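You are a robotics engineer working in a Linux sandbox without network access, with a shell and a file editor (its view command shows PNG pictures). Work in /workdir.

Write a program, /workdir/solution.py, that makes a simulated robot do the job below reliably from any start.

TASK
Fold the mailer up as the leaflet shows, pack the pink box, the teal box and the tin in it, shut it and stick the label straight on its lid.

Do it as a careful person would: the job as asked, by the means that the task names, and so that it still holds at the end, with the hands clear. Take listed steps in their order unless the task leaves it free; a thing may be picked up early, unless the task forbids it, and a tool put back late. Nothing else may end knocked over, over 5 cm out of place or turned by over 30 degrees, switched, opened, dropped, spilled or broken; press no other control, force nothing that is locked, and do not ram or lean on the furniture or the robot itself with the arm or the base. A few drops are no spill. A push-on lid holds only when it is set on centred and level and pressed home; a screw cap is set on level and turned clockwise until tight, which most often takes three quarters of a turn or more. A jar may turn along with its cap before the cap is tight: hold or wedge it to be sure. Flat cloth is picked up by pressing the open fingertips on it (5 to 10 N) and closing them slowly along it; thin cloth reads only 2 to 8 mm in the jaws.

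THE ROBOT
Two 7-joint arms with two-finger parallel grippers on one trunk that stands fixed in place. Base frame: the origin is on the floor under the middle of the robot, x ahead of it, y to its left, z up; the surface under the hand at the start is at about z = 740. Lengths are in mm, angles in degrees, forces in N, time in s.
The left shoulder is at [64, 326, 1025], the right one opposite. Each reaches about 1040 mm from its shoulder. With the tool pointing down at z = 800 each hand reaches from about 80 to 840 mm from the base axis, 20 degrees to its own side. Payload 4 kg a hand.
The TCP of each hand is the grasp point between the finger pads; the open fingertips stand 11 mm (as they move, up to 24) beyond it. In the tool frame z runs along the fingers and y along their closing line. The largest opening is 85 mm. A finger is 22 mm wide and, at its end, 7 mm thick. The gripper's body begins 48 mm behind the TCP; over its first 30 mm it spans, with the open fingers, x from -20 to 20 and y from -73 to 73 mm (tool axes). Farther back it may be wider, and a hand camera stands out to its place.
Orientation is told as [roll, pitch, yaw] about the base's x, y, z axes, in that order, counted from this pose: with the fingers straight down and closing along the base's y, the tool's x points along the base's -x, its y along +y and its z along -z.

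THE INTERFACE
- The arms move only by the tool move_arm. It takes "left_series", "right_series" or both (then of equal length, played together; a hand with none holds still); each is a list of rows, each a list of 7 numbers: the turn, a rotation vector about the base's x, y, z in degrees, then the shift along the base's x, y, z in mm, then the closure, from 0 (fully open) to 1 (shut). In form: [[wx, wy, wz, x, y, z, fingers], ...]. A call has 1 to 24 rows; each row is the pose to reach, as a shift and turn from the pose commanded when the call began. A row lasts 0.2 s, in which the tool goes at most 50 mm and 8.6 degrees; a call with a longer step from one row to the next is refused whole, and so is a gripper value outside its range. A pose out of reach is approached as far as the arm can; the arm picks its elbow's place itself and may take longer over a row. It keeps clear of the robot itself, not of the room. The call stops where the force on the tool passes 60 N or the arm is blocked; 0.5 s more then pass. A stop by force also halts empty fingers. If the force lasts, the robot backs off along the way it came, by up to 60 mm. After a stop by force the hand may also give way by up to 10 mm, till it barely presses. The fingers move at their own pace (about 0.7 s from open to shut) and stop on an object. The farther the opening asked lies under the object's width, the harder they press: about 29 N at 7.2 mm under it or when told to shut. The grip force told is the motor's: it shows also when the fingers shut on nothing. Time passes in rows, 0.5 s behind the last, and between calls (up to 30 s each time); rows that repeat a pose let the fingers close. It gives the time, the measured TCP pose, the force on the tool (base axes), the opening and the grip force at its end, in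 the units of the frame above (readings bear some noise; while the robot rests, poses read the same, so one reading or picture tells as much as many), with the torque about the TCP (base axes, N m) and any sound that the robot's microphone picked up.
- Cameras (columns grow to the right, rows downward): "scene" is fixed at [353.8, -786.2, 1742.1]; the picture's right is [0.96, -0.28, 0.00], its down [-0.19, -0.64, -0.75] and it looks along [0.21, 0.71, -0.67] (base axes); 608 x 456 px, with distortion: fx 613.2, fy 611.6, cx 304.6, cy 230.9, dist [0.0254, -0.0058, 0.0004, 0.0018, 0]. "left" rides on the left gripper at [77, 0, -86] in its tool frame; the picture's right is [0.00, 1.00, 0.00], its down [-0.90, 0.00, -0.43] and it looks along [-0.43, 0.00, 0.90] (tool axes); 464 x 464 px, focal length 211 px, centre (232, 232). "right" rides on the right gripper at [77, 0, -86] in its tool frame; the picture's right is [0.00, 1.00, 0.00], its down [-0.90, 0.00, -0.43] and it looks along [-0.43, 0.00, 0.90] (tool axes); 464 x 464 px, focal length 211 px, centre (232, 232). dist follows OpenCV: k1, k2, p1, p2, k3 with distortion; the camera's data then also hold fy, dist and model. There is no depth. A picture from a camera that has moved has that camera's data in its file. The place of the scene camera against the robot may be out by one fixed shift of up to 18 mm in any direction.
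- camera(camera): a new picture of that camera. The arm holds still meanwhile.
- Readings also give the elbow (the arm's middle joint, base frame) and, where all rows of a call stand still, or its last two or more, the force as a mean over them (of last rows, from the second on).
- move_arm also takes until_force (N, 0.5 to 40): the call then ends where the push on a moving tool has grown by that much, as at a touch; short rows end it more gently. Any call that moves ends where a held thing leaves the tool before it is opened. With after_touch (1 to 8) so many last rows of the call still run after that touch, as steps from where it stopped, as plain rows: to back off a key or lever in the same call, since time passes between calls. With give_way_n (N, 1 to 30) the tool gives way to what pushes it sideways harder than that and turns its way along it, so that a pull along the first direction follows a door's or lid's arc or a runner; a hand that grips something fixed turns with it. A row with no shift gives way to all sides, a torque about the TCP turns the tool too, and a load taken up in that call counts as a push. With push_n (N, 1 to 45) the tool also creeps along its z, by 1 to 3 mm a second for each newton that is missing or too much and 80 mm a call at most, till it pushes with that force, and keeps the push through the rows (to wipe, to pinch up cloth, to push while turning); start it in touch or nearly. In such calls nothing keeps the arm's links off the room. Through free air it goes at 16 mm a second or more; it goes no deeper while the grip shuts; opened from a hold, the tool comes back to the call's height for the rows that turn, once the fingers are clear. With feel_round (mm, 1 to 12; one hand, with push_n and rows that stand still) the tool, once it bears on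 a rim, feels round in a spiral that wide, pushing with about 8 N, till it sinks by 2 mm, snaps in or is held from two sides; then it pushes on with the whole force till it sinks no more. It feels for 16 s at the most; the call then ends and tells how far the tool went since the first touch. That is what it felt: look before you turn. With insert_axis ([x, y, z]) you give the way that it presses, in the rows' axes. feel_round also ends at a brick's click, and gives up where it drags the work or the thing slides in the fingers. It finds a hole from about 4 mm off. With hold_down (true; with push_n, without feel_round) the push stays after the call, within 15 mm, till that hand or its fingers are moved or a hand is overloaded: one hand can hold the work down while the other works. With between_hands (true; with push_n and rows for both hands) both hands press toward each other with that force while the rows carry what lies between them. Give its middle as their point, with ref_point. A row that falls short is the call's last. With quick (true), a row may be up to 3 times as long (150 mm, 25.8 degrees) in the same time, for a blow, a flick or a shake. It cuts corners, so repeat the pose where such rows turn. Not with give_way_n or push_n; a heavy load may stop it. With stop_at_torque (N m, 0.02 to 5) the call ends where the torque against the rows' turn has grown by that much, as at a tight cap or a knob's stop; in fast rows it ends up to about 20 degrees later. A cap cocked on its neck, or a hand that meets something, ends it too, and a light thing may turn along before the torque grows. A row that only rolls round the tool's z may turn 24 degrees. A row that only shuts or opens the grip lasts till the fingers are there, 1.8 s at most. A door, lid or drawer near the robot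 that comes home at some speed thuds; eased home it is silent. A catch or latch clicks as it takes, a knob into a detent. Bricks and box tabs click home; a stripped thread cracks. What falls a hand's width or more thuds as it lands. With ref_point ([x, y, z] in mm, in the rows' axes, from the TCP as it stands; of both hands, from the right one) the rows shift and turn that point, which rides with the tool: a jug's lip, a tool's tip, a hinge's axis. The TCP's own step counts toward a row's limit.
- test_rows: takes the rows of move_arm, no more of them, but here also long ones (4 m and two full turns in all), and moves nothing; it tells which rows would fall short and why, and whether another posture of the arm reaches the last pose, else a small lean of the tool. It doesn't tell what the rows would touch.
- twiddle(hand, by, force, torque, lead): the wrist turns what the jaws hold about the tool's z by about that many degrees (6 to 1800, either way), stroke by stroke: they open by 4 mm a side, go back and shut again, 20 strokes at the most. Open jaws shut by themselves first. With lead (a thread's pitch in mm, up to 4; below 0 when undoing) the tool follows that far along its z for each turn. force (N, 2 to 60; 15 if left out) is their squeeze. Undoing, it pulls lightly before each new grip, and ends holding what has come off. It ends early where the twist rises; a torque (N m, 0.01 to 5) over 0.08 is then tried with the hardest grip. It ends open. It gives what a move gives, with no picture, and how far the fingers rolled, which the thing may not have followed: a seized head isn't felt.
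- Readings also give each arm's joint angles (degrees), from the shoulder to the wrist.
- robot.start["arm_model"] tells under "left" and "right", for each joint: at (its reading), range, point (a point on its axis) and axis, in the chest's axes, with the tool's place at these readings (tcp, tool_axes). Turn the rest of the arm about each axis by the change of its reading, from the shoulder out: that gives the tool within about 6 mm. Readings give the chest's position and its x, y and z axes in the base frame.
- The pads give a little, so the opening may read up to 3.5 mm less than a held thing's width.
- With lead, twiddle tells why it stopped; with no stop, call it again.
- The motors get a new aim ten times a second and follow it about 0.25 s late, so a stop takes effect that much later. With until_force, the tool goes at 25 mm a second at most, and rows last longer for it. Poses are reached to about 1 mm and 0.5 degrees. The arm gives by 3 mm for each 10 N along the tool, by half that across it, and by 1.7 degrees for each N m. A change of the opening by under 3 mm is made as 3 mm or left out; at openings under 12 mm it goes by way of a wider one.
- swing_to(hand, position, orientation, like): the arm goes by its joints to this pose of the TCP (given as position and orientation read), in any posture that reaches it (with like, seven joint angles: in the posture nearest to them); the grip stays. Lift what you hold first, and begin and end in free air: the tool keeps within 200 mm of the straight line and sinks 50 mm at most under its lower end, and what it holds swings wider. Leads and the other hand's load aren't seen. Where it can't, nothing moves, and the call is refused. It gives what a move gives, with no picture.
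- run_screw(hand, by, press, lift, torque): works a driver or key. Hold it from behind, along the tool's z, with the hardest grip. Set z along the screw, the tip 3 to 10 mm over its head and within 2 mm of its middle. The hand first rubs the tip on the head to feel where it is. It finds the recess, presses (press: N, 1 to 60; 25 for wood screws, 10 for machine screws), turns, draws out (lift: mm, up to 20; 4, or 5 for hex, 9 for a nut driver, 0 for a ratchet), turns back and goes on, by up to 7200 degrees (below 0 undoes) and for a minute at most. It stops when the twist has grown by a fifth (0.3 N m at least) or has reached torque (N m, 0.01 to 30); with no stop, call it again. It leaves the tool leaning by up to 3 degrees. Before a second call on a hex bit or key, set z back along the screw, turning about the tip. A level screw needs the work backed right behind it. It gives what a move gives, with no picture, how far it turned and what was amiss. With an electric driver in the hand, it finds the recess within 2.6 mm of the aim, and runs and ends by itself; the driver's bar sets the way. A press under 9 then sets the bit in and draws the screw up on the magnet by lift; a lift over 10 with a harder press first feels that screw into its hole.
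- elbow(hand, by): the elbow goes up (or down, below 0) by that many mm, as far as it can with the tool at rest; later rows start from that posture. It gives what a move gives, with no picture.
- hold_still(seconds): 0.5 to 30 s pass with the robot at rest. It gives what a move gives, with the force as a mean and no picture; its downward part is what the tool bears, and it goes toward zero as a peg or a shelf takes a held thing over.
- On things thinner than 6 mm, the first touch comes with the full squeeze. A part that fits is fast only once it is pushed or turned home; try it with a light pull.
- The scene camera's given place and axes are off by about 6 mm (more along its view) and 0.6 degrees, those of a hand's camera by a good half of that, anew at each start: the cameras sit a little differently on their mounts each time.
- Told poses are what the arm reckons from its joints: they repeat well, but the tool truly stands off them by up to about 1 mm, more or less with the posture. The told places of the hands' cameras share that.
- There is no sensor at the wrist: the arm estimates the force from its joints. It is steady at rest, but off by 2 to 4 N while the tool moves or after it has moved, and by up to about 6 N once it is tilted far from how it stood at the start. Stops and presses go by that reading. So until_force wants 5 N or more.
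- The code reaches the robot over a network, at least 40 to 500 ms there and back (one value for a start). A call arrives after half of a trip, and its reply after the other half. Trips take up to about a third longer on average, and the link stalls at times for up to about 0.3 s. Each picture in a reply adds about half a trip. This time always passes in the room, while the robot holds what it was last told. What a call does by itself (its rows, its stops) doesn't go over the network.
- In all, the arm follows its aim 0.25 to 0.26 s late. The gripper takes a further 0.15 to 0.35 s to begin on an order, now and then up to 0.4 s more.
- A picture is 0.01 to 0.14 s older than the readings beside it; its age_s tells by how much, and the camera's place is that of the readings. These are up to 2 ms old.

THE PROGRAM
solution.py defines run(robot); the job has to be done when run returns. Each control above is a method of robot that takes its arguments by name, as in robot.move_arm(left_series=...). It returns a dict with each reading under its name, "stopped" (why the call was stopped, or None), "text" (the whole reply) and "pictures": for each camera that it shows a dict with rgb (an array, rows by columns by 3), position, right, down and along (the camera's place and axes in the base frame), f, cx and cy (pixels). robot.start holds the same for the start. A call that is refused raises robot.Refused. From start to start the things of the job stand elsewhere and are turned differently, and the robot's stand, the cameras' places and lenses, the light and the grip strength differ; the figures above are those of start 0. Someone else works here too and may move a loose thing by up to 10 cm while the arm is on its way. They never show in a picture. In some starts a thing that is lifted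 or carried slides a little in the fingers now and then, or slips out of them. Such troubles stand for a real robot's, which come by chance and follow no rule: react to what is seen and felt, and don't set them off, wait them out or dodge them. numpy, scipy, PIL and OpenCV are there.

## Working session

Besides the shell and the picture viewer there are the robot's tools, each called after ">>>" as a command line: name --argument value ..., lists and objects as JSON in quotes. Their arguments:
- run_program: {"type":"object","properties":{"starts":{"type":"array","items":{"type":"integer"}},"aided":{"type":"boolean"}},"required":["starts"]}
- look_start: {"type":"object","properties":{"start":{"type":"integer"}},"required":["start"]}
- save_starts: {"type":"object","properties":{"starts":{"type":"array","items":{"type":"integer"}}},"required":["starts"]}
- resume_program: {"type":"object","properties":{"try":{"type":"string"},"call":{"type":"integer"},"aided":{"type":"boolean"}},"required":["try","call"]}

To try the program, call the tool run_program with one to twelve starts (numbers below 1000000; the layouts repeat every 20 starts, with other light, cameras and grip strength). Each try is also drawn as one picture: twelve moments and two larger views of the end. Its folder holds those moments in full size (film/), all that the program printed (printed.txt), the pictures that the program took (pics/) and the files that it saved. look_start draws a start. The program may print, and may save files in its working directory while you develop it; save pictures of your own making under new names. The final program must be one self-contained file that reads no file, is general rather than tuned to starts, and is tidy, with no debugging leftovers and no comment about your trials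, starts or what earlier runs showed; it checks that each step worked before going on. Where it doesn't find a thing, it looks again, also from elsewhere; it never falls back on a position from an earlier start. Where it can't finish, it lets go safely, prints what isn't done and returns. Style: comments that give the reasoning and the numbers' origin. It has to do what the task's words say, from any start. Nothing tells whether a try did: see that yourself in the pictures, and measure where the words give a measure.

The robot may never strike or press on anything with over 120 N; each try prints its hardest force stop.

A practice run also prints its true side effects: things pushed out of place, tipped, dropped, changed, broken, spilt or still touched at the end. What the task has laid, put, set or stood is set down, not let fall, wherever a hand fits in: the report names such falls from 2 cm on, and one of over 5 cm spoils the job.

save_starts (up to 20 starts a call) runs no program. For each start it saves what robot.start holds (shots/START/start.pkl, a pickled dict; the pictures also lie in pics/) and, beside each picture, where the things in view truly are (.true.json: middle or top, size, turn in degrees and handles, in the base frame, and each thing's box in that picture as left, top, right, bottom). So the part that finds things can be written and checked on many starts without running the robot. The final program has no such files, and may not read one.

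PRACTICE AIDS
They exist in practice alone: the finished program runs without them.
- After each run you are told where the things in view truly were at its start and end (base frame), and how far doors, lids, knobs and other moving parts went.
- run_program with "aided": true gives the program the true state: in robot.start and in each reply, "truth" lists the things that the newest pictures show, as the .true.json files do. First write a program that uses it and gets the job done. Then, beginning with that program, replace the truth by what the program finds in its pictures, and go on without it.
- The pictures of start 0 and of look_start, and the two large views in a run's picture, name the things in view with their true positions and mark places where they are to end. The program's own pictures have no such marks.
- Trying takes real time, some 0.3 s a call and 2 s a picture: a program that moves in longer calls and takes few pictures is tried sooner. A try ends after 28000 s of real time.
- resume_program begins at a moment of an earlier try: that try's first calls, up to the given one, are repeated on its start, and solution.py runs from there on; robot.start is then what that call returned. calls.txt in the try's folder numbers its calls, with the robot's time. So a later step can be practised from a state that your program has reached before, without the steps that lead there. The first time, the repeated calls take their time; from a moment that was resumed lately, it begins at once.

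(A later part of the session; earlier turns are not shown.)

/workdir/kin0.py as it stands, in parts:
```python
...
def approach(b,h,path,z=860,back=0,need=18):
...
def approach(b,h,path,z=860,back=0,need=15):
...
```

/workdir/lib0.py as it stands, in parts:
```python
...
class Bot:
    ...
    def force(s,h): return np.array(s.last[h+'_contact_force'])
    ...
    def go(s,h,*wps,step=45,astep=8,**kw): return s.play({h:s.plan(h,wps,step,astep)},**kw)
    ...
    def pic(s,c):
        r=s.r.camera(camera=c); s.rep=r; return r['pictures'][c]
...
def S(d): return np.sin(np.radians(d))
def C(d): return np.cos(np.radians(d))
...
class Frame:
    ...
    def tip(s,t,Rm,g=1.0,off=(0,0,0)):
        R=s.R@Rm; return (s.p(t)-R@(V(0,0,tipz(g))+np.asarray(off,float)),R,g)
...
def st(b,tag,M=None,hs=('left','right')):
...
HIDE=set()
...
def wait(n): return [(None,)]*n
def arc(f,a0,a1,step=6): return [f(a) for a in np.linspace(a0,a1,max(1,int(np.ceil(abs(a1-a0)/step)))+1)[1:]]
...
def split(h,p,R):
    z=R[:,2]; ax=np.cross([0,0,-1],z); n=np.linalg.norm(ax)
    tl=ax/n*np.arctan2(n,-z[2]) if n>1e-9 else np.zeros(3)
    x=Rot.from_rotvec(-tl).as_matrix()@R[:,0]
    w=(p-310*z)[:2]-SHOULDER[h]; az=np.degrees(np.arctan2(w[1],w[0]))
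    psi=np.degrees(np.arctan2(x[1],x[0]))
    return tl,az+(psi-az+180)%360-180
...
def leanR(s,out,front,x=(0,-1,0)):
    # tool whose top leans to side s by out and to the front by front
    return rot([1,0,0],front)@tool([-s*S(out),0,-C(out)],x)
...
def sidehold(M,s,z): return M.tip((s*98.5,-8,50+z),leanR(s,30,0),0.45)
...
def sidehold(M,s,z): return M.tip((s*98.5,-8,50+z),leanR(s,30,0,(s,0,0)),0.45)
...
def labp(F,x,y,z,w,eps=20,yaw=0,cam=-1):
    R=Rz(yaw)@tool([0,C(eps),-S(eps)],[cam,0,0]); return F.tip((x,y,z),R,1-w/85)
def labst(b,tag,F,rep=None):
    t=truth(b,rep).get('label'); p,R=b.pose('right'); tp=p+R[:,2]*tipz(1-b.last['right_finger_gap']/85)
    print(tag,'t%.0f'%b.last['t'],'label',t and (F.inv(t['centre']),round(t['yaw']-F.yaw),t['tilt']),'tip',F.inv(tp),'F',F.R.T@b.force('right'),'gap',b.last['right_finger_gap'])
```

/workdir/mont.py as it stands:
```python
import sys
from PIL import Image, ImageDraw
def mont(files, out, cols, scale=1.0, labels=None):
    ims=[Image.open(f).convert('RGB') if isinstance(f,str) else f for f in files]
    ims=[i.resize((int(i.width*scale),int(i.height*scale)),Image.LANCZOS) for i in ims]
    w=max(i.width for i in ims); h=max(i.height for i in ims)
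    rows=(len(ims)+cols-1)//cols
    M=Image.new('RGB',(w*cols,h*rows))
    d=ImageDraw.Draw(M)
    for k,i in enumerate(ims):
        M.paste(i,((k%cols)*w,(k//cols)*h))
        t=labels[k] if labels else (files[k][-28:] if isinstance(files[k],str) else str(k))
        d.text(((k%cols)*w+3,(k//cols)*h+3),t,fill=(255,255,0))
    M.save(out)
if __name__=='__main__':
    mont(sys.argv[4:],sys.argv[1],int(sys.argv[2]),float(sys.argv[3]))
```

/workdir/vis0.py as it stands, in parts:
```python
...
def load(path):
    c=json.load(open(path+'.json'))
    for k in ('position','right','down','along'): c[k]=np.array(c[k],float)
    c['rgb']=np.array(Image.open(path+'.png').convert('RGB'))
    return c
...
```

```bash
cd /workdir && cat kin0.py && cat exp/e35.py && cat vis0.py && cat fake.py
```

```text
class Arm:
    def __init__(s,start,h):
        m=start['arm_model'][h]; s.h=h
        s.at=np.array(m['at']); s.lo,s.hi=np.array(m['range']).T
        c=np.array(start['chest position']); A=np.array(start['chest axes']).T
        s.pt=np.array(m['point'])@A.T+c; s.ax=np.array(m['axis'])@A.T; s.ax/=np.linalg.norm(s.ax,axis=1)[:,None]
        s.tcp=A@np.array(m['tcp'])+c; s.R=Rot.from_matrix(A@np.array(m['tool_axes']).T).as_matrix()
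        s.K=[np.array([[0,-a[2],a[1]],[a[2],0,-a[0]],[-a[1],a[0],0]]) for a in s.ax]; s.K2=[k@k for k in s.K]
    def fk(s,q):
        R=np.eye(3); t=np.zeros(3); P=np.zeros((7,3)); A=np.zeros((7,3)); d=np.radians(np.asarray(q)-s.at)
        for i in range(7):
            P[i]=R@s.pt[i]+t; A[i]=R@s.ax[i]
            Ri=np.eye(3)+np.sin(d[i])*s.K[i]+(1-np.cos(d[i]))*s.K2[i]
            t=t+R@(s.pt[i]-Ri@s.pt[i]); R=R@Ri
        return R@s.tcp+t,R@s.R,P,A
    def ik(s,q,p,R,it=30,clip=True):
        q=np.array(q,float)
        for _ in range(it):
            p0,R_,P,A=s.fk(q)
            e=np.r_[(p-p0)/300,cv2.Rodrigues(R@R_.T)[0].ravel()]
            if np.abs(e).max()<2e-4: break
            J=np.vstack([np.cross(A,p0-P).T/300,A.T])
            dq=J.T@np.linalg.solve(J@J.T+1e-3*np.eye(6),e)
            q+=np.degrees(dq*min(1,0.4/np.abs(dq).max()))
            if clip: q=np.clip(q,s.lo,s.hi)
        return q,np.abs(e).max()
    def margin(s,q): return np.minimum(q-s.lo,s.hi-q)
    def postures(s,p,R,n=60,seed=0):
        rng=np.random.default_rng(seed); out=[]
        for _ in range(n):
            q,e=s.ik(rng.uniform(s.lo,s.hi)*0.8,p,R,40)
            if e<1e-3: out.append(q)
        return out
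def natural(A,p,R,flip=False):
    best=None
    for j7 in (-120,0,120):
        for j5,j6 in (((0,50),) if not flip else ((120,-50),(-120,-50))):
            q,e=A.ik([0,45,0,80,j5,j6,j7],p,R,40)
            if e<1e-3 and (best is None or A.margin(q).min()>A.margin(best).min()): best=q
    return best
def swingn(b,h,w,like=None,flip=False):
    A=Arm(b.r.start,h)
    q=natural(A,w[0],w[1],flip) if like is None else like
    b.swing(h,w[0],w[1],q); print('swing',h,None if q is None else np.round(q),np.round(b.last[h+'_joint angles']))
LOG=[]
def track(A,q,path):
    Q=[]
    for w in path:
        q,e=A.ik(q,w[0],w[1],10,clip=False)
        if e>3e-3: return None
        Q.append(q)
    return np.array(Q)
def slack(A,Q): return -99 if Q is None else float((np.minimum(Q-A.lo,A.hi-Q)-V(0,0,0,10,0,0,0)*(Q<30)).min())
def dense(b,h,a,wps):
    keep=b.cmd[h]; b.cmd[h]=a[:2]; out=b.plan(h,wps,60,15); b.cmd[h]=keep; return out
def approach(b,h,path,z=860,back=0,need=18):
    A=b.arms[h]; s=1 if h=='right' else -1
    tr=travel(b,h,path[0],z,back)
    m=slack(A,track(A,np.array(b.last[h+'_joint angles']),dense(b,h,b.cmd[h],tr+path[1:])))
    if m<need:
        p,R=b.cmd[h]; P=V(500,-s*270,1000)+V(130,0,0)*max(0,path[0][1][0,2])
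        b.go(h,(V(p[0],p[1],max(p[2],z,900)),),(P,))
        w0=(P,path[0][1],b.g[h]); keep=b.cmd[h]; b.cmd[h]=w0[:2]; tr=travel(b,h,path[0],z,back); b.cmd[h]=keep
        full=dense(b,h,w0,tr+path[1:]); best=None; now=np.array(b.last[h+'_joint angles'])
        for j3 in (0,-35,-70):
            for j5,j6 in ((0,60),(120,-50),(-120,-50)):
                for j7 in (-110,0,110):
                    q,e=A.ik([j3*0.45+(0 if s>0 else 0),45-j3*0.3,j3,85,j5,j6,j7]*V(s,1,s,1,1,1,1),P,w0[1],25)
                    if e>1e-3 or A.margin(q).min()<10: continue
                    sc=min(slack(A,track(A,q,full)),35)-np.abs(q-now).max()/25
                    if best is None or sc>best[0]: best=(sc,q)
        print('  reposture',h,round(m),'->',round(best[0]),best[1].round())
        b.swing(h,P,w0[1],best[1])
    b.go(h,*travel(b,h,path[0],z,back))
def approach(b,h,path,z=860,back=0,need=15):
    A=b.arms[h]; s=1 if h=='right' else -1
    tr=travel(b,h,path[0],z,back); now=np.array(b.last[h+'_joint angles'])
    m=slack(A,track(A,now,dense(b,h,b.cmd[h],tr+path[1:])))
    if m<need:
        p,R=b.cmd[h]; R1=path[0][1]; P=V(500,-s*270,1000)+V(200,0,0)*max(0,R1[0,2])
        b.go(h,(V(p[0],p[1],max(p[2],z,900)),),(V(520,-s*270,1000),))
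        w0=(P,R1,b.g[h]); keep=b.cmd[h]; b.cmd[h]=w0[:2]; tr=travel(b,h,path[0],z,back); b.cmd[h]=keep
        full=dense(b,h,w0,tr+path[1:]); best=None; now=np.array(b.last[h+'_joint angles'])
        for q in A.postures(P,R1,40):
            el=A.fk(q)[2][3]
            if el[2]<1000 or -s*el[1]<230 or q[1]<0: continue
            sc=min(slack(A,track(A,q,full)),A.margin(q).min(),35)-np.abs(q-now).max()/25
            if best is None or sc>best[0]: best=(sc,q)
        print('  reposture',h,round(m),'->',round(best[0]),best[1].round())
        b.swing(h,P,R1,best[1])
    b.go(h,*travel(b,h,path[0],z,back))
def run(robot):
    HIDE.update('lOW lWT lIW rOW rWT rIW lFE lBE rFE rBE'.split())
    b=Bot(robot); M=Frame([610,-2,740],-88); L=Frame([673,-331,740],-74)
    b.go('left',sidehold(M,-1,5),sidehold(M,-1,120))
    w=(V(640,-331,900),tool([0,0,-1],[1,0,0])); approach(b,'right',[(w[0],w[1],0.75)],z=930); b.pic('right')
    X=15; h='right'
    put=[labp(M,19+X,-13,110,0),labp(M,19+X,-13,62,0)]
    approach(b,h,[labp(L,X,-60,85,22),labp(L,X,-17,75.5,22),labp(L,X,-17,130,0)]+put,z=900)
    b.go(h,labp(L,X,-45,76,22),labp(L,X,-17,75.5,22),step=8); b.pic(h); labst(b,'at',L,b.rep)
    b.go(h,labp(L,X,-17,75.5,0),*wait(4)); labst(b,'shut',L)
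    b.go(h,labp(L,X,-16,84,0),step=3); labst(b,'8',L); b.pic(h)
    b.go(h,labp(L,X,-14,100,0),step=4); labst(b,'25',L); b.pic(h)
    b.go(h,labp(L,X,-14,135,0),step=8); labst(b,'60',L); b.pic(h)
    b.go(h,put[0]); labst(b,'over',M)
    w=campose(M.p(-110,10,110),M.p(19,0,80)); approach(b,'left',[(w[0],w[1],1)],z=900); b.pic('left')
    b.go(h,labp(M,19+X,-13,70,0),labp(M,19+X,-14.5,62,0),step=4); labst(b,'down',M); b.pic('left'); b.pic(h)
    P=lambda z:M.tip((-4,17,55+z),leanR(-1,25,-5,(-1,0,0)),1)
    approach(b,'left',[P(20),P(-5)],z=880); b.go('left',P(-6),*wait(3),step=4); st(b,'lpress',M)
    b.go(h,labp(M,19+X,-14.5,67,12),*wait(4)); labst(b,'open',M); b.pic(h)
    for y in (-22,-30,-45): b.go(h,labp(M,19+X,y,67,12),step=3); labst(b,'y%d'%y,M)
    b.pic(h); b.go(h,labp(M,100,-120,130,12)); b.go('left',P(60))
    w=campose(M.p(-110,10,110),M.p(19,0,60)); approach(b,'left',[(w[0],w[1],1)],z=900); b.pic('left'); labst(b,'end',M,b.rep); st(b,'',M,[])
import json, numpy as np, cv2
from PIL import Image
def load(path):
    c=json.load(open(path+'.json'))
    for k in ('position','right','down','along'): c[k]=np.array(c[k],float)
    c['rgb']=np.array(Image.open(path+'.png').convert('RGB'))
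    return c
def ray(c,u,v):
    x=(u-c['cx'])/c['f']; y=(v-c['cy'])/c.get('fy',c['f'])
    d=c['along']+x*c['right']+y*c['down']; return d/np.linalg.norm(d)
def hit(c,u,v,z):
    d=ray(c,u,v); return c['position']+d*(z-c['position'][2])/d[2]
def tri(obs):
    A=np.zeros((3,3)); b=np.zeros(3)
    for c,u,v in obs:
        d=ray(c,u,v); M=np.eye(3)-np.outer(d,d); A+=M; b+=M@c['position']
    return np.linalg.solve(A,b)
def proj(c,P):
    d=np.asarray(P,float)-c['position']; z=d@c['along']; x=d@c['right']/z; y=d@c['down']/z
    if 'dist' in c:
        k1,k2,p1,p2,k3=c['dist']; r2=x*x+y*y; f=1+k1*r2+k2*r2*r2+k3*r2**3
        x,y=x*f+2*p1*x*y+p2*(r2+2*x*x), y*f+p1*(r2+2*y*y)+2*p2*x*y
    return np.stack([c['cx']+c['f']*x,c['cy']+c.get('fy',c['f'])*y],-1),z
def warp(c,o,ex,ey,w,h):
    X,Y=np.meshgrid(np.arange(w),np.arange(h))
    P=np.asarray(o,float)+X[...,None]*np.asarray(ex,float)+Y[...,None]*np.asarray(ey,float)
    uv,z=proj(c,P)
    return cv2.remap(c['rgb'],uv[...,0].astype(np.float32),uv[...,1].astype(np.float32),cv2.INTER_CUBIC)
"""Kinematic stand-in for the robot: checks row limits and reach only."""
import pickle, numpy as np
from scipy.spatial.transform import Rotation as Rot
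ns={}; exec(open('lib0.py').read(),ns); exec(open('kin0.py').read(),ns)
class Refused(Exception): pass
class Fake:
    Refused=Refused
    def __init__(s,start=18,q=None):
        s.start=pickle.load(open(f'shots/{start}/start.pkl','rb')); s.A={h:ns['Arm'](s.start,h) for h in ('left','right')}
        s.q={h:np.array(s.start[h+'_joint angles'],float) for h in s.A}; s.g={h:0 for h in s.A}; s.t=0; s.calls=0
        if q: s.q.update({h:np.array(v,float) for h,v in q.items()})
        s.P={h:s.A[h].fk(s.q[h])[:2] for h in s.A}; s.start={**s.start,**s.rep()}
    def rep(s,text=''):
        d={'t':s.t,'stopped':None,'text':text,'truth':[],'pictures':{}}
        for h in s.A:
            p,R=s.P[h]; d.update({h+'_position':p.tolist(),h+'_orientation':ns['R2rpy'](R).tolist(),h+'_contact_force':[0,0,0],h+'_finger_gap':85*(1-s.g[h]),h+'_grasp_force':0,h+'_joint angles':s.q[h].tolist()})
        s.calls+=1; return d
    def move_arm(s,left_series=None,right_series=None,**kw):
        txt=''
        for h,rows in (('left',left_series),('right',right_series)):
            if not rows: continue
            assert len(rows)<=24; p0,R0=s.P[h]; pp,Rp=p0,R0
            for i,r in enumerate(rows):
                p=p0+r[3:6]; R=Rot.from_rotvec(np.radians(r[:3])).as_matrix()@R0
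                assert np.linalg.norm(p-pp)<=50 and np.degrees(Rot.from_matrix(R@Rp.T).magnitude())<=8.6 and 0<=r[6]<=1,'row too long'
                s.q[h],e=s.A[h].ik(s.q[h],p,R,15); pp,Rp=p,R
                if e>5e-3: print('FAKE out of reach',h,p.round(),s.q[h].round(),round(e,3))
            s.P[h]=(p,R); s.g[h]=r[6]
        s.t+=0.2*len(left_series or right_series)+0.9; return s.rep(txt)
    def swing_to(s,hand,position,orientation,like=None):
        R=ns['rpy2R'](orientation); s.q[hand],e=s.A[hand].ik(like,np.array(position),R); assert e<1e-2
        s.P[hand]=(np.array(position),R); s.t+=7; return s.rep()
    def hold_still(s,seconds): s.t+=seconds; return s.rep()
    def camera(s,camera): s.t+=0.5; return {'pictures':{camera:None},'truth':[]}
if __name__=='__main__':
    g={}; exec(open('solution.py').read(),g); f=Fake(q={'left':[-16,22,-34,97,13,66,-21],'right':[-17,22,-34,97,13,66,-21]}); g['run'](f); print('t',f.t,'calls',f.calls)
```

```bash
cd /workdir && sed -n 274,330p lib0.py; for e in e24 e26 e30 e31 e32 e33 e34; do echo "## $e"; cat exp/$e.py; done; cat runs/045_start18/printed.txt | head -30
```

```text
    vgrab(b,1,M,45,hy); st(b,'hold',M,['right'])
    if lift: flift(b,h,M,(-133,f*69,0),(-1,0,0),43,5,80,cam=f)
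    P=lambda th,be,**k:earp(M,s,f,th,be,17,21,68,**k)
    b.go(h,*travel(b,h,P(0,80,g=0.1,dx=4),z=810,back=35))
    b.go(h,P(0,80),*wait(3)); st(b,'pinch',M,[h]); print(b.last[h+'_finger_gap'])
    K=[(0,80),(5,65),(35,45),(65,20),(85,0)]
    b.go(h,*sum((lerp(P,a,c) for a,c in zip(K,K[1:])),[])); st(b,'up',M,[h])
    Q=lambda *a,**k:pushpose(M,f,*a,**k)
    w=Q(58,-10,x=170,r=165,back=25,side=30) if f>0 else Q(60,-50,x=100,r=42,back=25)
    a=vhold(M,1,45,hy,70); c=vhold(M,1,215,-25,120)
    b.go('right',a,c,*turnpath('right',c,w))
    b.go(h,*arc(lambda a:P(a,0,dz=-1),85,124)); st(b,'over',M,[h])
    w=P(69,0,g=0.8)
    b.go(h,*arc(lambda a:P(a,0),124,69),w,*wait(3),(w[0]-w[1][:,2]*60+V(0,0,10),w[1],0.8),step=15); st(b,'letgo',M,[])
    c=vhold(M,-1,-175,0,50,12)
    b.go(h,*turnpath(h,b.cmd[h],c),vhold(M,-1,-162,0,8,12)); b.go(h,vhold(M,-1,-162,0,-15,12),step=6); st(b,'hold',M,[h])
    if f>0:
        b.go('right',Q(58,x=20,r=165,back=25,side=30))
        b.go('right',*arc(lambda a:Q(a,x=20,r=165,side=30),58,130,5)); st(b,'swept',M,['right'])
        b.go('right',*lerp(lambda a,r,x,sd:Q(a,0,x=x,r=r,side=sd),(130,165,20,30),(132,37,-30,8),10)); st(b,'slid',M,['right'])
    else:
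        b.go('right',Q(60,-30,r=42,back=25),Q(60,r=42,back=25))
        b.go('right',*arc(lambda a:Q(a,r=np.interp(a,[90,130],[42,37])),60,132,5)); st(b,'swept',M,['right'])
    D=lambda a:Q(a,np.interp(a,[100,124,132,150,161],[1,2,3,10,13]))
    b.go('right',*arc(D,132,161,3)); st(b,'down',M,['right'])
    for k,t in enumerate(holds):
        if k: b.go('right',*arc(D,90,161,4))
        b.last=b.r.hold_still(seconds=t); st(b,'held',M,['right'])
        b.go('right',*arc(D,161,80,4)); st(b,'rest',M,[])
    b.go('right',Q(80,-40,back=40),Q(80,-80,x=200,back=40)); b.go(h,vhold(M,-1,-175,0,70,12)); b.pic('scene'); st(b,'off',M,[])
def leanR(s,out,front,x=(0,-1,0)):
    # tool whose top leans to side s by out and to the front by front
    return rot([1,0,0],front)@tool([-s*S(out),0,-C(out)],x)
def fhold(M,s,z,x=55,y=-3,out=12,front=6): return M.tip((s*x,y,3+2+z),leanR(s,out,front),1)
def fgrab(b,M,s,press=13,**k):
    h=HAND[s]; b.go(h,*travel(b,h,fhold(M,s,10,**k),z=860,back=70)); b.go(h,fhold(M,s,-press,**k),step=6); st(b,'hold',M,[h])
def bwpush(M,th,down=0,x=-30,r=43,back=0,side=8,lean=8):
    R=leanR(1,side,-lean,(0,1,0))
    return M.tip((x,49.5+r*C(th)+1.5*S(th)+back,1.5+r*S(th)-1.5*C(th)-down),R,1,(-11,0,0))
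def fwpush(M,th,down=0,x=45,r=42,back=0):
    R=leanR(1,8,12,(1,0,0))
    return M.tip((x,-(49.5+r*C(th)+1.5*S(th)+back+7),1.5+r*S(th)-1.5*C(th)-down+1),R,1)
def raise_wall2(b,M,f,lift=True,hold=6):
    s=-1; h='left'; hy=-20
    vgrab(b,1,M,45,hy); st(b,'hold',M,['right'])
    if lift: flift(b,h,M,(-133,f*69,0),(-1,0,0),43,5,80,cam=f)
    P=lambda th,be,**k:earp(M,s,f,th,be,17,21,68,**k)
    b.go(h,*travel(b,h,P(0,80,g=0.1,dx=4),z=810,back=35))
    b.go(h,P(0,80),*wait(3))
    K=[(0,80),(5,65),(35,45),(65,20),(85,0)]
    b.go(h,*sum((lerp(P,a,c) for a,c in zip(K,K[1:])),[]))
    Q=(lambda *a,**k:bwpush(M,*a,**k)) if f>0 else (lambda *a,**k:fwpush(M,*a,**k))
    w=Q(60,-10,x=190,r=172,back=25,side=35,lean=0) if f>0 else Q(60,-60,x=150,back=25)
    a=vhold(M,1,45,hy,70); c=vhold(M,1,215,-35,120)
    b.go('right',a,c,*turnpath('right',c,w))
    b.go(h,*arc(lambda a:P(a,0,dz=-1),85,124),*wait(10))
    w=P(72,0,g=0.8)
## e24
def run(robot):
    b=Bot(robot); b.pic('scene'); M=Frame([630,-2,740],-86)
    vgrab(b,1,M,45,0); st(b,'hold',M,['right'])
    flift(b,'left',M,(-133,69,0),(-1,0,0),43,5,80,cam=1)
    def P(be,e=17,**k):
        w=earp(M,-1,1,0,be,e,22,90,**k); return w
    b.go('left',*travel(b,'left',P(80,g=0.1,dx=4),z=810,back=35)); b.show('',['left'])
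    b.go('left',P(80),*wait(3)); st(b,'pinch',M,['left'])
    vleave(b,1,M,45,0)
    M=Frame([555,0,740],-90)
    b.go('left',P(80),step=15); st(b,'dragged',M,['left'])
    b.go('left',*arc(P,80,55),P(55,g=0.8),*wait(3),P(55,e=70,g=0.8)); b.pic('scene'); st(b,'left',M,['left'])
    raise_wall2(b,trueM(b),1,False)
    park(b,'left'); park(b,'right'); b.pic('scene')
    raise_wall2(b,trueM(b),-1)
    park(b,'left'); park(b,'right'); b.pic('scene'); st(b,'end',M,[])
## e26
def run(robot):
    b=Bot(robot); b.pic('scene'); M=trueM(b)
    raise_wall2(b,M,1,False)
    park(b,'left'); park(b,'right'); b.pic('scene')
    raise_wall2(b,trueM(b),-1)
    park(b,'left'); park(b,'right'); b.pic('scene'); M=trueM(b); st(b,'walls',M,[])
    fgrab(b,M,1); ears2(b,M,-1); owlift(b,M,-1); roll(b,M,-1)
## e30
def run(robot):
    b=Bot(robot); b.pic('scene'); M=trueM(b)
    park(b,'left',(0,1,0))
    fwgrab(b,M,-1); ears2(b,M,1); scoop(b,M,1); roll(b,M,1); click(b,M,1); fwleave(b,M,-1)
    park(b,'left'); park(b,'right'); b.pic('scene'); st(b,'box',M,[])
## e31
def run(robot):
    import pickle
    try:
        b=Bot(robot); b.pic('scene'); M=Frame([554,0,740],-91); b.g['left']=1.0
        b.cmd['left']=fwhold(M,-1,12,0)[:2]
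        roll(b,M,1); click(b,M,1); fwleave(b,M,-1)
        park(b,'left'); park(b,'right'); b.pic('scene'); st(b,'box',M,[])
    finally: pickle.dump(LOG,open('log.pkl','wb'))
## e32
ITEMS={'pink box':dict(centre=[584,373,752],yaw=-131),'teal box':dict(centre=[775,326,752],yaw=-16),'tin':dict(centre=[676,306,750],yaw=0)}
def run(robot):
    b=Bot(robot); b.pic('scene'); M=Frame([554,0,740],-91); M2=Frame([600,0,740],-90)
    slide(b,M,M2); M=M2; st(b,'slid',M,[])
    pack(b,M,'pink box',(-46,19),8); pack(b,M,'teal box',(46,19),8); pack(b,M,'tin',(0,-12),5)
    wings(b,M); sidegrab(b,M); tuck1(b,M); shut(b,M)
## e33
def run(robot):
    HIDE.update('lOW lWT lIW rOW rWT rIW lFE lBE rFE rBE'.split())
    b=Bot(robot); b.pic('scene'); M=Frame([601.5,-0.5,740],-90)
    wings2(b,M); sidegrab(b,M); tuck1(b,M); shut(b,M)
## e34
def run(robot):
    HIDE.update('lOW lWT lIW rOW rWT rIW lFE lBE rFE rBE'.split())
    b=Bot(robot); b.pic('scene'); M=Frame([609,-1,740],-89)
    shut(b,M)
  reposture right 7 -> 2 [-34.  38. -43. 124.   5. -40. 114.]
at t691 label (array([ 0.,  0., 76.]), 0, 0) tip [ 14.1 -17.2  75.7] F [0.5 6.5 0.5] gap 21.2
shut t694 label (array([ 0.,  0., 79.]), 0, 0) tip [ 14.5 -16.7  77.8] F [0.4 5.8 3.6] gap 0.4
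8 t695 label (array([ 0.,  0., 79.]), 0, 0) tip [ 14.4 -16.8  78.1] F [ 2.1 10.1 -9.5] gap 0.4
25 t697 label (array([-0.1,  3.2, 90. ]), 0, 5) tip [ 13.2 -13.9  91.1] F [ -0.4  12.2 -14.4] gap 1.6
60 t699 label (array([  0.8,   2.9, 131. ]), -2, 19) tip [ 13.7 -15.  137.4] F [2.2 6.5 1.1] gap 0.4
over t701 label (array([ 21.2,   4.3, 101. ]), -3, 23) tip [ 34.2 -13.8 109.5] F [-0.8  5.6  2. ] gap 0.4
  reposture left 2 -> 10 [ -41.   66.  -22.   90.  122. -100.  -32.]
Traceback (most recent call last):
  File "solution.py", line 653, in run
    w=campose(M.p(-110,10,110),M.p(19,0,80)); approach(b,'left',[(w[0],w[1],1)],z=900); b.pic('left')
                                              ~~~~~~~~^^^^^^^^^^^^^^^^^^^^^^^^^^^^^^^^
  File "solution.py", line 637, in approach
    b.swing(h,P,R1,best[1])
    ~~~~~~~^^^^^^^^^^^^^^^^
  File "solution.py", line 63, in swing
    s.last=s.r.swing_to(hand=h,position=[float(x) for x in p],orientation=[float(x) for x in R2rpy(R)],**kw); s.sync(h)
           ~~~~~~~~~~~~^^^^^^^^^^^^^^^^^^^^^^^^^^^^^^^^^^^^^^^^^^^^^^^^^^^^^^^^^^^^^^^^^^^^^^^^^^^^^^^^^^^^^
Refused: it found no way there; nothing moved
```

```bash
cd /workdir && python3 - <<'E'
import json
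t=json.load(open('shots/18/pics/000_scene.true.json'))
for x in t['things']:
    if 'label' in x['name'] or 'feed' in x['name'] or 'leaf' in x['name']: print(x)
print([k for k in t])
print([x['name'] for x in t['things']])
E
ls runs/045_start18/pics
```

```text
{'name': 'label', 'centre': [673.0, -331.0, 816.0], 'size': [76.0, 60.0, 0.0], 'yaw': -74.0, 'tilt': 0, 'foot_top_z': [815.0, 816.0], 'box': [270, 149, 296, 165]}
['time_s', 'things']
['mailer', 'pink box', 'mailer inside', 'teal box', 'tin', 'label', 'mailer right front ear', 'mailer left inner wall', 'mailer left front ear', 'mailer left wall top', 'mailer front wall', 'mailer left outer wall', 'mailer right outer wall', 'mailer right wall top', 'mailer right inner wall', 'mailer left back ear']
290_right.json
290_right.png
293_right.json
293_right.png
298_right.json
298_right.png
301_right.json
301_right.png
303_right.json
303_right.png
305_right.json
305_right.png
```

```bash
cd /workdir && python3 mont.py v/m.png 3 1 runs/045_start18/pics/{290,293,298,301,303,305}_right.png
```

```text
(no output)
```

View /workdir/v/m.png

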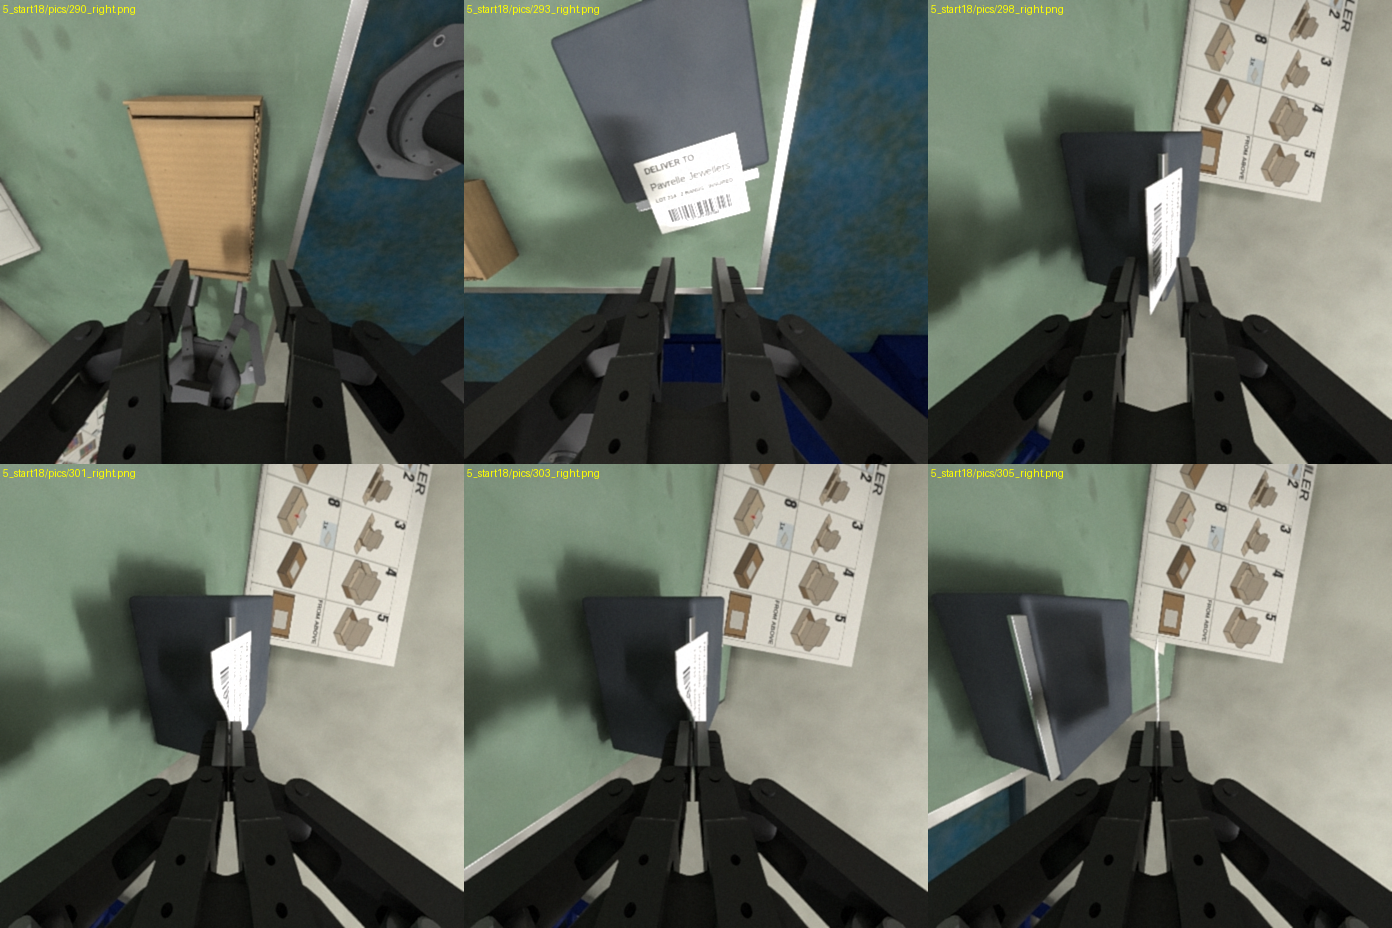

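```bash
cd /workdir && cat > exp/e36.py <<'E'
def run(robot):
    HIDE.update('lOW lWT lIW rOW rWT rIW lFE lBE rFE rBE'.split())
    b=Bot(robot); M=Frame([610,-2,740],-88); L=Frame([673,-331,740],-74)
    b.go('left',sidehold(M,-1,5),sidehold(M,-1,120))
    X=15; h='right'; Y=-22
    put=[labp(M,19+X,Y+4,110,0),labp(M,19+X,Y+3,62,0)]
    approach(b,h,[labp(L,X,-60,85,22),labp(L,X,Y,75.5,22),labp(L,X,-80,130,0)]+put,z=900)
    b.go(h,labp(L,X,-45,77,22),labp(L,X,Y,75,22),step=8); b.pic(h); labst(b,'at',L,b.rep)
    b.go(h,labp(L,X,Y,75,0),*wait(4)); labst(b,'shut',L)
    for d in (3,6,10,16,30,60):
        b.go(h,labp(L,X,Y-d,75+d*0.2,0),step=3); labst(b,'pull%d'%d,L)
        if d in (6,16,60): b.pic(h)
        if np.linalg.norm(b.force(h))>16: return
    b.go(h,labp(L,X,Y-60,135,0),step=15); labst(b,'60',L); b.pic(h)
    b.go(h,put[0]); labst(b,'over',M)
    b.go(h,labp(M,19+X,Y+5,71,0),labp(M,19+X,Y+3,62,0),step=4); labst(b,'down',M); b.pic(h)
    P=lambda z:M.tip((-6,17,55+z),leanR(-1,25,-5,(-1,0,0)),1)
    approach(b,'left',[P(20),P(-5)],z=880); b.go('left',P(-6),*wait(3),step=4); st(b,'lpress',M); b.pic('left')
    b.go(h,labp(M,19+X,Y+3,67,12),*wait(4)); labst(b,'open',M); b.pic(h)
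    for y in (-24,-30,-45): b.go(h,labp(M,19+X,y,67,12),step=3); labst(b,'y%d'%y,M)
    b.pic(h); b.go(h,labp(M,100,-120,130,12)); b.go('left',P(60)); b.pic('left'); labst(b,'end',M,b.rep); st(b,'',M,[])
E
cat lib0.py kin0.py exp/e36.py > solution.py; python3 fake.py | grep -v '^\(at\|shut\|pull\)' | head
```

```text
  reposture right -1 -> -6 [-34.  38. -43. 124.   5. -40. 114.]
60 t33 label None tip [ 15. -82. 135.] F [0. 0. 0.] gap 0.0
FAKE out of reach right [ 575. -290.  877.] [-33.  62. -38. 145.   9. -81. 129.] 0.009
FAKE out of reach right [ 574. -248.  874.] [-23.  65. -41. 145.  -2. -90. 129.] 0.013
over t36 label None tip [ 34. -18. 110.] F [0. 0. 0.] gap 0.0
down t40 label None tip [ 34. -19.  62.] F [0. 0. 0.] gap 0.0
lpress t45  |l [-6. 17. 49.] F[0. 0. 0.] |r [ 34. -19.  62.] F[0. 0. 0.]
open t48 label None tip [ 34. -19.  67.] F [0. 0. 0.] gap 11.999999999999995
y-24 t49 label None tip [ 34. -24.  67.] F [0. 0. 0.] gap 11.999999999999995
y-30 t51 label None tip [ 34. -30.  67.] F [0. 0. 0.] gap 11.999999999999995
```

>>> resume_program --try "043_start18" --call 231 --aided true

```text
start 18: the program ran to its end; ended at 693 s after 10 calls; force stops 0; side effects: rp label is still touched; picture: runs/046_start18/film.png
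truly, at the start (base frame, mm): mailer middle [630.0, -2.0, 741.0], turned -86.0 degrees; pink box middle [584.0, 373.0, 752.0], turned -131.0 degrees; mailer inside top [634.0, -2.0, 743.0], turned -86.0 degrees; teal box middle [775.0, 326.0, 752.0], turned -16.0 degrees; tin middle [676.0, 306.0, 750.0], turned -158.0 degrees; label middle [673.0, -331.0, 816.0], turned -74.0 degrees; mailer right front ear middle [565.0, -118.0, 741.0], turned to -0.0 degrees (shut 90.0, open 0.0); mailer left inner wall middle [618.0, 170.0, 741.0], turned to 0.0 degrees (shut 90.0, open 0.0); mailer left front ear middle [550.0, 103.0, 741.0], turned to -0.0 degrees (shut 90.0, open 0.0); mailer left wall top middle [620.0, 143.0, 741.0], turned to 0.0 degrees (shut 90.0, open 0.0); mailer front wall middle [556.0, -7.0, 741.0], turned to 0.0 degrees (shut 90.0, open 0.0); mailer left outer wall middle [622.0, 115.0, 741.0], turned to -0.0 degrees (shut 90.0, open 0.0); mailer right outer wall middle [638.0, -120.0, 741.0], turned to -0.0 degrees (shut 90.0, open 0.0); mailer right wall top middle [640.0, -148.0, 741.0], turned to 0.0 degrees (shut 90.0, open 0.0); mailer right inner wall middle [642.0, -175.0, 741.0], turned to 0.0 degrees (shut 90.0, open 0.0); mailer left back ear middle [695.0, 114.0, 741.0], turned to 0.0 degrees (shut 90.0, open 0.0)
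truly, at the end (base frame, mm): label middle [673.0, -331.0, 818.0], turned -74.0 degrees; label feeder middle [724.0, -316.0, 777.0], turned -74.0 degrees; mailer left wall top middle [607.0, 88.0, 790.0], turned to 93.5 degrees (shut 90.0, open 0.0); mailer left lid wing middle [608.0, 78.0, 771.0], turned to 97.3 degrees (shut 90.0, open 0.0); mailer left outer wall middle [607.0, 91.0, 766.0], turned to 89.4 degrees (shut 90.0, open 0.0); mailer lid middle [611.0, -2.0, 789.0], turned to 91.1 degrees (shut 90.0, open 0.0); mailer front wall middle [560.0, -4.0, 766.0], turned to 89.3 degrees (shut 90.0, open 0.0); mailer back wall middle [659.0, -1.0, 766.0], turned to 91.2 degrees (shut 90.0, open 0.0); mailer right wall top middle [613.0, -92.0, 791.0], turned to 89.8 degrees (shut 90.0, open 0.0); mailer right inner wall middle [613.0, -89.0, 767.0], turned to 89.3 degrees (shut 90.0, open 0.0); leaflet middle [999.0, -77.0, 873.0], turned -97.0 degrees
truly, parts that move: mailer right front ear turns from 90 (shut) to 0 (open) degrees: -0 at the start, -0 to -0 on the way, -0 at the end; mailer left inner wall turns from 90 (shut) to 0 (open) degrees: 0 at the start, 0 to 85.6 on the way, 85.6 at the end; mailer left front ear turns from 90 (shut) to 0 (open) degrees: -0 at the start, -0 to -0 on the way, -0 at the end; mailer left wall top turns from 90 (shut) to 0 (open) degrees: 0 at the start, 0 to 93.5 on the way, 93.5 at the end; mailer front wall turns from 90 (shut) to 0 (open) degrees: 0 at the start, 0 to 89.3 on the way, 89.3 at the end; mailer left outer wall turns from 90 (shut) to 0 (open) degrees: -0 at the start, -0 to 89.5 on the way, 89.4 at the end; mailer right outer wall turns from 90 (shut) to 0 (open) degrees: -0 at the start, -0 to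 89.4 on the way, 89.4 at the end; mailer right wall top turns from 90 (shut) to 0 (open) degrees: 0 at the start, 0 to 89.8 on the way, 89.8 at the end
  reposture right -2 -> -8 [ 16.  31.  27. 126.  33. -53.  63.]
at t688 label (array([ 0.,  0., 76.]), 0, 0) tip [ 14.5 -21.9  75.3] F [-0.5  5.6  0.7] gap 22.4
shut t690 label (array([ 0.,  0., 78.]), 0, 0) tip [ 14.5 -21.6  79. ] F [-0.3  5.7  5.6] gap 0.8
pull3 t691 label (array([ 0.,  0., 78.]), 0, 0) tip [ 14.5 -21.6  78.9] F [-0.  11.5  3.6] gap 0.8
pull6 t692 label (array([ 0.,  0., 78.]), 0, 0) tip [ 14.6 -21.6  79.2] F [ 0.6 17.6  1.4] gap 0.4
```

```bash
cd /workdir && ls runs/046_start18/pics; tail -12 runs/046_start18/calls.txt; tail -22 runs/045_start18/calls.txt; python3 - <<'E'
from PIL import Image
import glob
fs=sorted(glob.glob('runs/046_start18/pics/*_right.png'))[-2:]+['runs/045_start18/pics/%d_right.png'%k for k in (298,301,303,305)]
W=Image.new('RGB',(6*250*1,700))
W=Image.new('RGB',(6*300,900))
for i,f in enumerate(fs):
    W.paste(Image.open(f).crop((190,140,290,320)).resize((300,540),Image.LANCZOS),(i*300,0))
W.crop((0,0,1800,540)).save('v/m.png')
E
```

```text
290_right.json
290_right.png
296_right.json
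296_right.png
300_right.json
300_right.png
230 671.2 s hold_still
231 671.4 s camera
232 673.0 s move_arm
233 675.1 s move_arm
234 683.5 s swing_to
235 685.7 s move_arm
236 687.6 s move_arm
237 687.8 s camera
238 690.1 s move_arm
239 691.2 s move_arm
240 692.2 s move_arm
241 692.4 s camera
227 657.4 s move_arm
228 659.5 s move_arm
229 660.6 s move_arm
230 671.2 s hold_still
231 671.4 s camera
232 673.0 s move_arm
233 677.2 s move_arm
234 677.4 s camera
235 679.2 s move_arm
236 686.7 s swing_to
237 689.0 s move_arm
238 691.0 s move_arm
239 691.2 s camera
240 693.6 s move_arm
241 694.8 s move_arm
242 695.0 s camera
243 696.8 s move_arm
244 696.9 s camera
245 698.7 s move_arm
246 698.8 s camera
247 701.2 s move_arm
248 703.1 s move_arm
```

View /workdir/v/m.png

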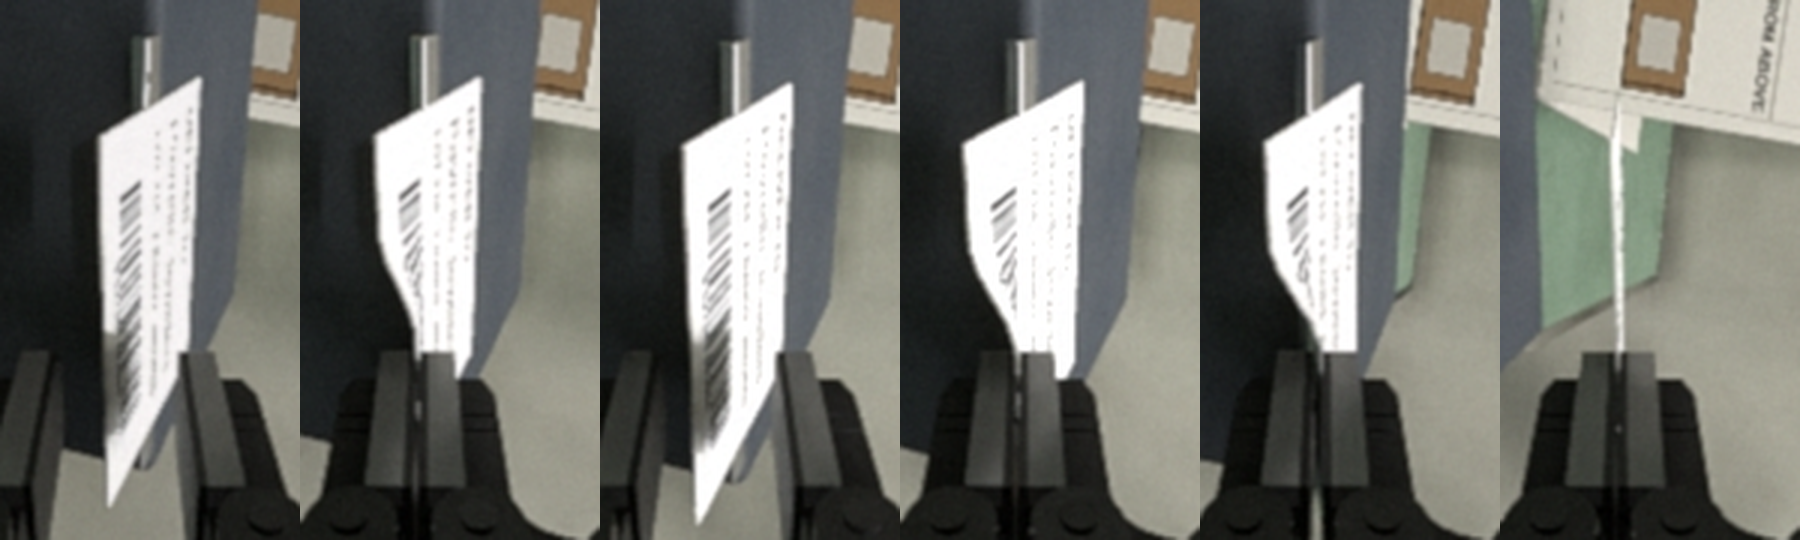

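```bash
cd /workdir && cat > exp/e37.py <<'E'
def run(robot):
    HIDE.update('lOW lWT lIW rOW rWT rIW lFE lBE rFE rBE'.split())
    b=Bot(robot); M=Frame([610,-2,740],-88); L=Frame([673,-331,740],-74)
    X=15; h='right'; b.g[h]=1.0
    P=lambda a,d=12,y0=-10:labp(L,X,y0-d*C(a),75.5+d*S(a),0,a)
    b.go(h,P(20)); labst(b,'p20',L); a0=20
    for a in (40,60,80):
        b.go(h,*arc(P,a0,a,4)); a0=a; labst(b,'a%d'%a,L); b.pic(h)
    for d in (14,16,19,22,26,32,40,50,60,80):
        k=d-12
        b.go(h,labp(L,X,-12+0.7*min(k,45),75.5+12+k*0.75,0,80),step=3); labst(b,'d%d'%d,L)
        if d in (19,32,50,80): b.pic(h)
        if np.linalg.norm(b.force(h))>16: return
E
cat lib0.py kin0.py exp/e37.py > solution.py
```

```text
(no output)
```

>>> resume_program --try "046_start18" --call 238 --aided true

```text
start 18: the program ran to its end; ended at 710 s after 21 calls; force stops 0; side effects: rp label is still touched; picture: runs/047_start18/film.png
truly, at the start (base frame, mm): mailer middle [630.0, -2.0, 741.0], turned -86.0 degrees; pink box middle [584.0, 373.0, 752.0], turned -131.0 degrees; mailer inside top [634.0, -2.0, 743.0], turned -86.0 degrees; teal box middle [775.0, 326.0, 752.0], turned -16.0 degrees; tin middle [676.0, 306.0, 750.0], turned -158.0 degrees; label middle [673.0, -331.0, 816.0], turned -74.0 degrees; mailer right front ear middle [565.0, -118.0, 741.0], turned to -0.0 degrees (shut 90.0, open 0.0); mailer left inner wall middle [618.0, 170.0, 741.0], turned to 0.0 degrees (shut 90.0, open 0.0); mailer left front ear middle [550.0, 103.0, 741.0], turned to -0.0 degrees (shut 90.0, open 0.0); mailer left wall top middle [620.0, 143.0, 741.0], turned to 0.0 degrees (shut 90.0, open 0.0); mailer front wall middle [556.0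, -7.0, 741.0], turned to 0.0 degrees (shut 90.0, open 0.0); mailer left outer wall middle [622.0, 115.0, 741.0], turned to -0.0 degrees (shut 90.0, open 0.0); mailer right outer wall middle [638.0, -120.0, 741.0], turned to -0.0 degrees (shut 90.0, open 0.0); mailer right wall top middle [640.0, -148.0, 741.0], turned to 0.0 degrees (shut 90.0, open 0.0); mailer right inner wall middle [642.0, -175.0, 741.0], turned to 0.0 degrees (shut 90.0, open 0.0); mailer left back ear middle [695.0, 114.0, 741.0], turned to 0.0 degrees (shut 90.0, open 0.0)
truly, at the end (base frame, mm): label middle [703.0, -320.0, 856.0], turned -74.0 degrees; label feeder middle [738.0, -312.0, 796.0], turned -74.0 degrees; mailer left wall top middle [607.0, 88.0, 790.0], turned to 93.5 degrees (shut 90.0, open 0.0); mailer left lid wing middle [608.0, 78.0, 771.0], turned to 97.3 degrees (shut 90.0, open 0.0); mailer left outer wall middle [607.0, 91.0, 766.0], turned to 89.4 degrees (shut 90.0, open 0.0); mailer lid middle [611.0, -2.0, 789.0], turned to 91.1 degrees (shut 90.0, open 0.0); mailer front wall middle [560.0, -4.0, 766.0], turned to 89.3 degrees (shut 90.0, open 0.0); mailer back wall middle [659.0, -1.0, 766.0], turned to 91.2 degrees (shut 90.0, open 0.0); mailer right wall top middle [613.0, -92.0, 791.0], turned to 89.8 degrees (shut 90.0, open 0.0); mailer right inner wall middle [613.0, -89.0, 767.0], turned to 89.3 degrees (shut 90.0, open 0.0); leaflet middle [999.0, -77.0, 873.0], turned -97.0 degrees
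truly, parts that move: mailer right front ear turns from 90 (shut) to 0 (open) degrees: -0 at the start, -0 to -0 on the way, -0 at the end; mailer left inner wall turns from 90 (shut) to 0 (open) degrees: 0 at the start, 0 to 85.6 on the way, 85.6 at the end; mailer left front ear turns from 90 (shut) to 0 (open) degrees: -0 at the start, -0 to -0 on the way, -0 at the end; mailer left wall top turns from 90 (shut) to 0 (open) degrees: 0 at the start, 0 to 93.5 on the way, 93.5 at the end; mailer front wall turns from 90 (shut) to 0 (open) degrees: 0 at the start, 0 to 89.3 on the way, 89.3 at the end; mailer left outer wall turns from 90 (shut) to 0 (open) degrees: -0 at the start, -0 to 89.5 on the way, 89.4 at the end; mailer right outer wall turns from 90 (shut) to 0 (open) degrees: -0 at the start, -0 to 89.4 on the way, 89.4 at the end; mailer right wall top turns from 90 (shut) to 0 (open) degrees: 0 at the start, 0 to 89.8 on the way, 89.8 at the end
p20 t691 label (array([ 0.,  0., 79.]), 0, 0) tip [ 14.3 -21.3  79.1] F [-1.3  5.6  5.4] gap 0.8
a40 t693 label (array([ 0.,  0., 82.]), 0, 0) tip [ 14.7 -19.3  83. ] F [0.7 3.9 4.4] gap 0.8
a60 t695 label (array([-1. ,  0.3, 84. ]), 0, 0) tip [ 15. -16.  86.] F [-0.1  1.3  3.8] gap 0.4
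a80 t697 label (array([-1.9,  0.6, 85. ]), 0, 0) tip [ 15.2 -11.9  87.7] F [-0.7 -1.9  5.7] gap 0.4
d14 t698 label (array([-1.9,  0.6, 85. ]), 0, 0) tip [ 15.2 -11.6  87.6] F [-0.4 -3.6  3.5] gap 0.4
d16 t699 label (array([-1.9,  0.6, 85. ]), 0, 0) tip [ 15.2 -11.4  87.4] F [ 0.1 -3.4  1.5] gap 0.4
d19 t700 label (array([-1.9,  0.6, 85. ]), 0, 0) tip [ 15.1 -10.4  87.6] F [-0.4 -5.8 -0.8] gap 0.8
d22 t701 label (array([-1.9,  0.6, 85. ]), 0, 0) tip [15.4 -9.5 87.8] F [-0.  -5.6 -1.9] gap 1.2
d26 t702 label (array([-2.9,  0.8, 85. ]), 0, 0) tip [15.3 -8.2 87.7] F [ 1.  -6.1 -5.8] gap 1.6
d32 t704 label (array([-2.1,  3.7, 89. ]), 0, 2) tip [15.3 -3.8 92.7] F [-0.7 -6.6 -6.2] gap 2.0
d40 t705 label (array([-2.6,  9.1, 95. ]), 0, 6) tip [15.3  1.6 99.3] F [-0.7 -7.1 -5.9] gap 2.4
d50 t706 label (array([ -2.9,  15.4, 102. ]), 0, 10) tip [ 15.1   9.6 107.8] F [-1.9 -7.1 -5.4] gap 2.4
d60 t708 label (array([ -1.9,  22.4, 108. ]), 1, 14) tip [ 14.9  15.  115.3] F [-0.4 -5.7 -4.8] gap 2.0
d80 t710 label (array([ -2.3,  31.9, 116. ]), 0, 20) tip [ 14.3  19.7 125.6] F [ -0.3   3.2 -15.4] gap 0.4
```

```bash
cd /workdir && python3 - <<'E'
from PIL import Image
import glob
fs=sorted(glob.glob('runs/047_start18/pics/*_right.png'))[-7:]
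W=Image.new('RGB',(4*450,2*600))
for i,f in enumerate(fs):
    W.paste(Image.open(f).crop((170,110,320,310)).resize((450,600),Image.LANCZOS),(i%4*450,i//4*600))
W.save('v/m.png')
E
```

```text
(no output)
```

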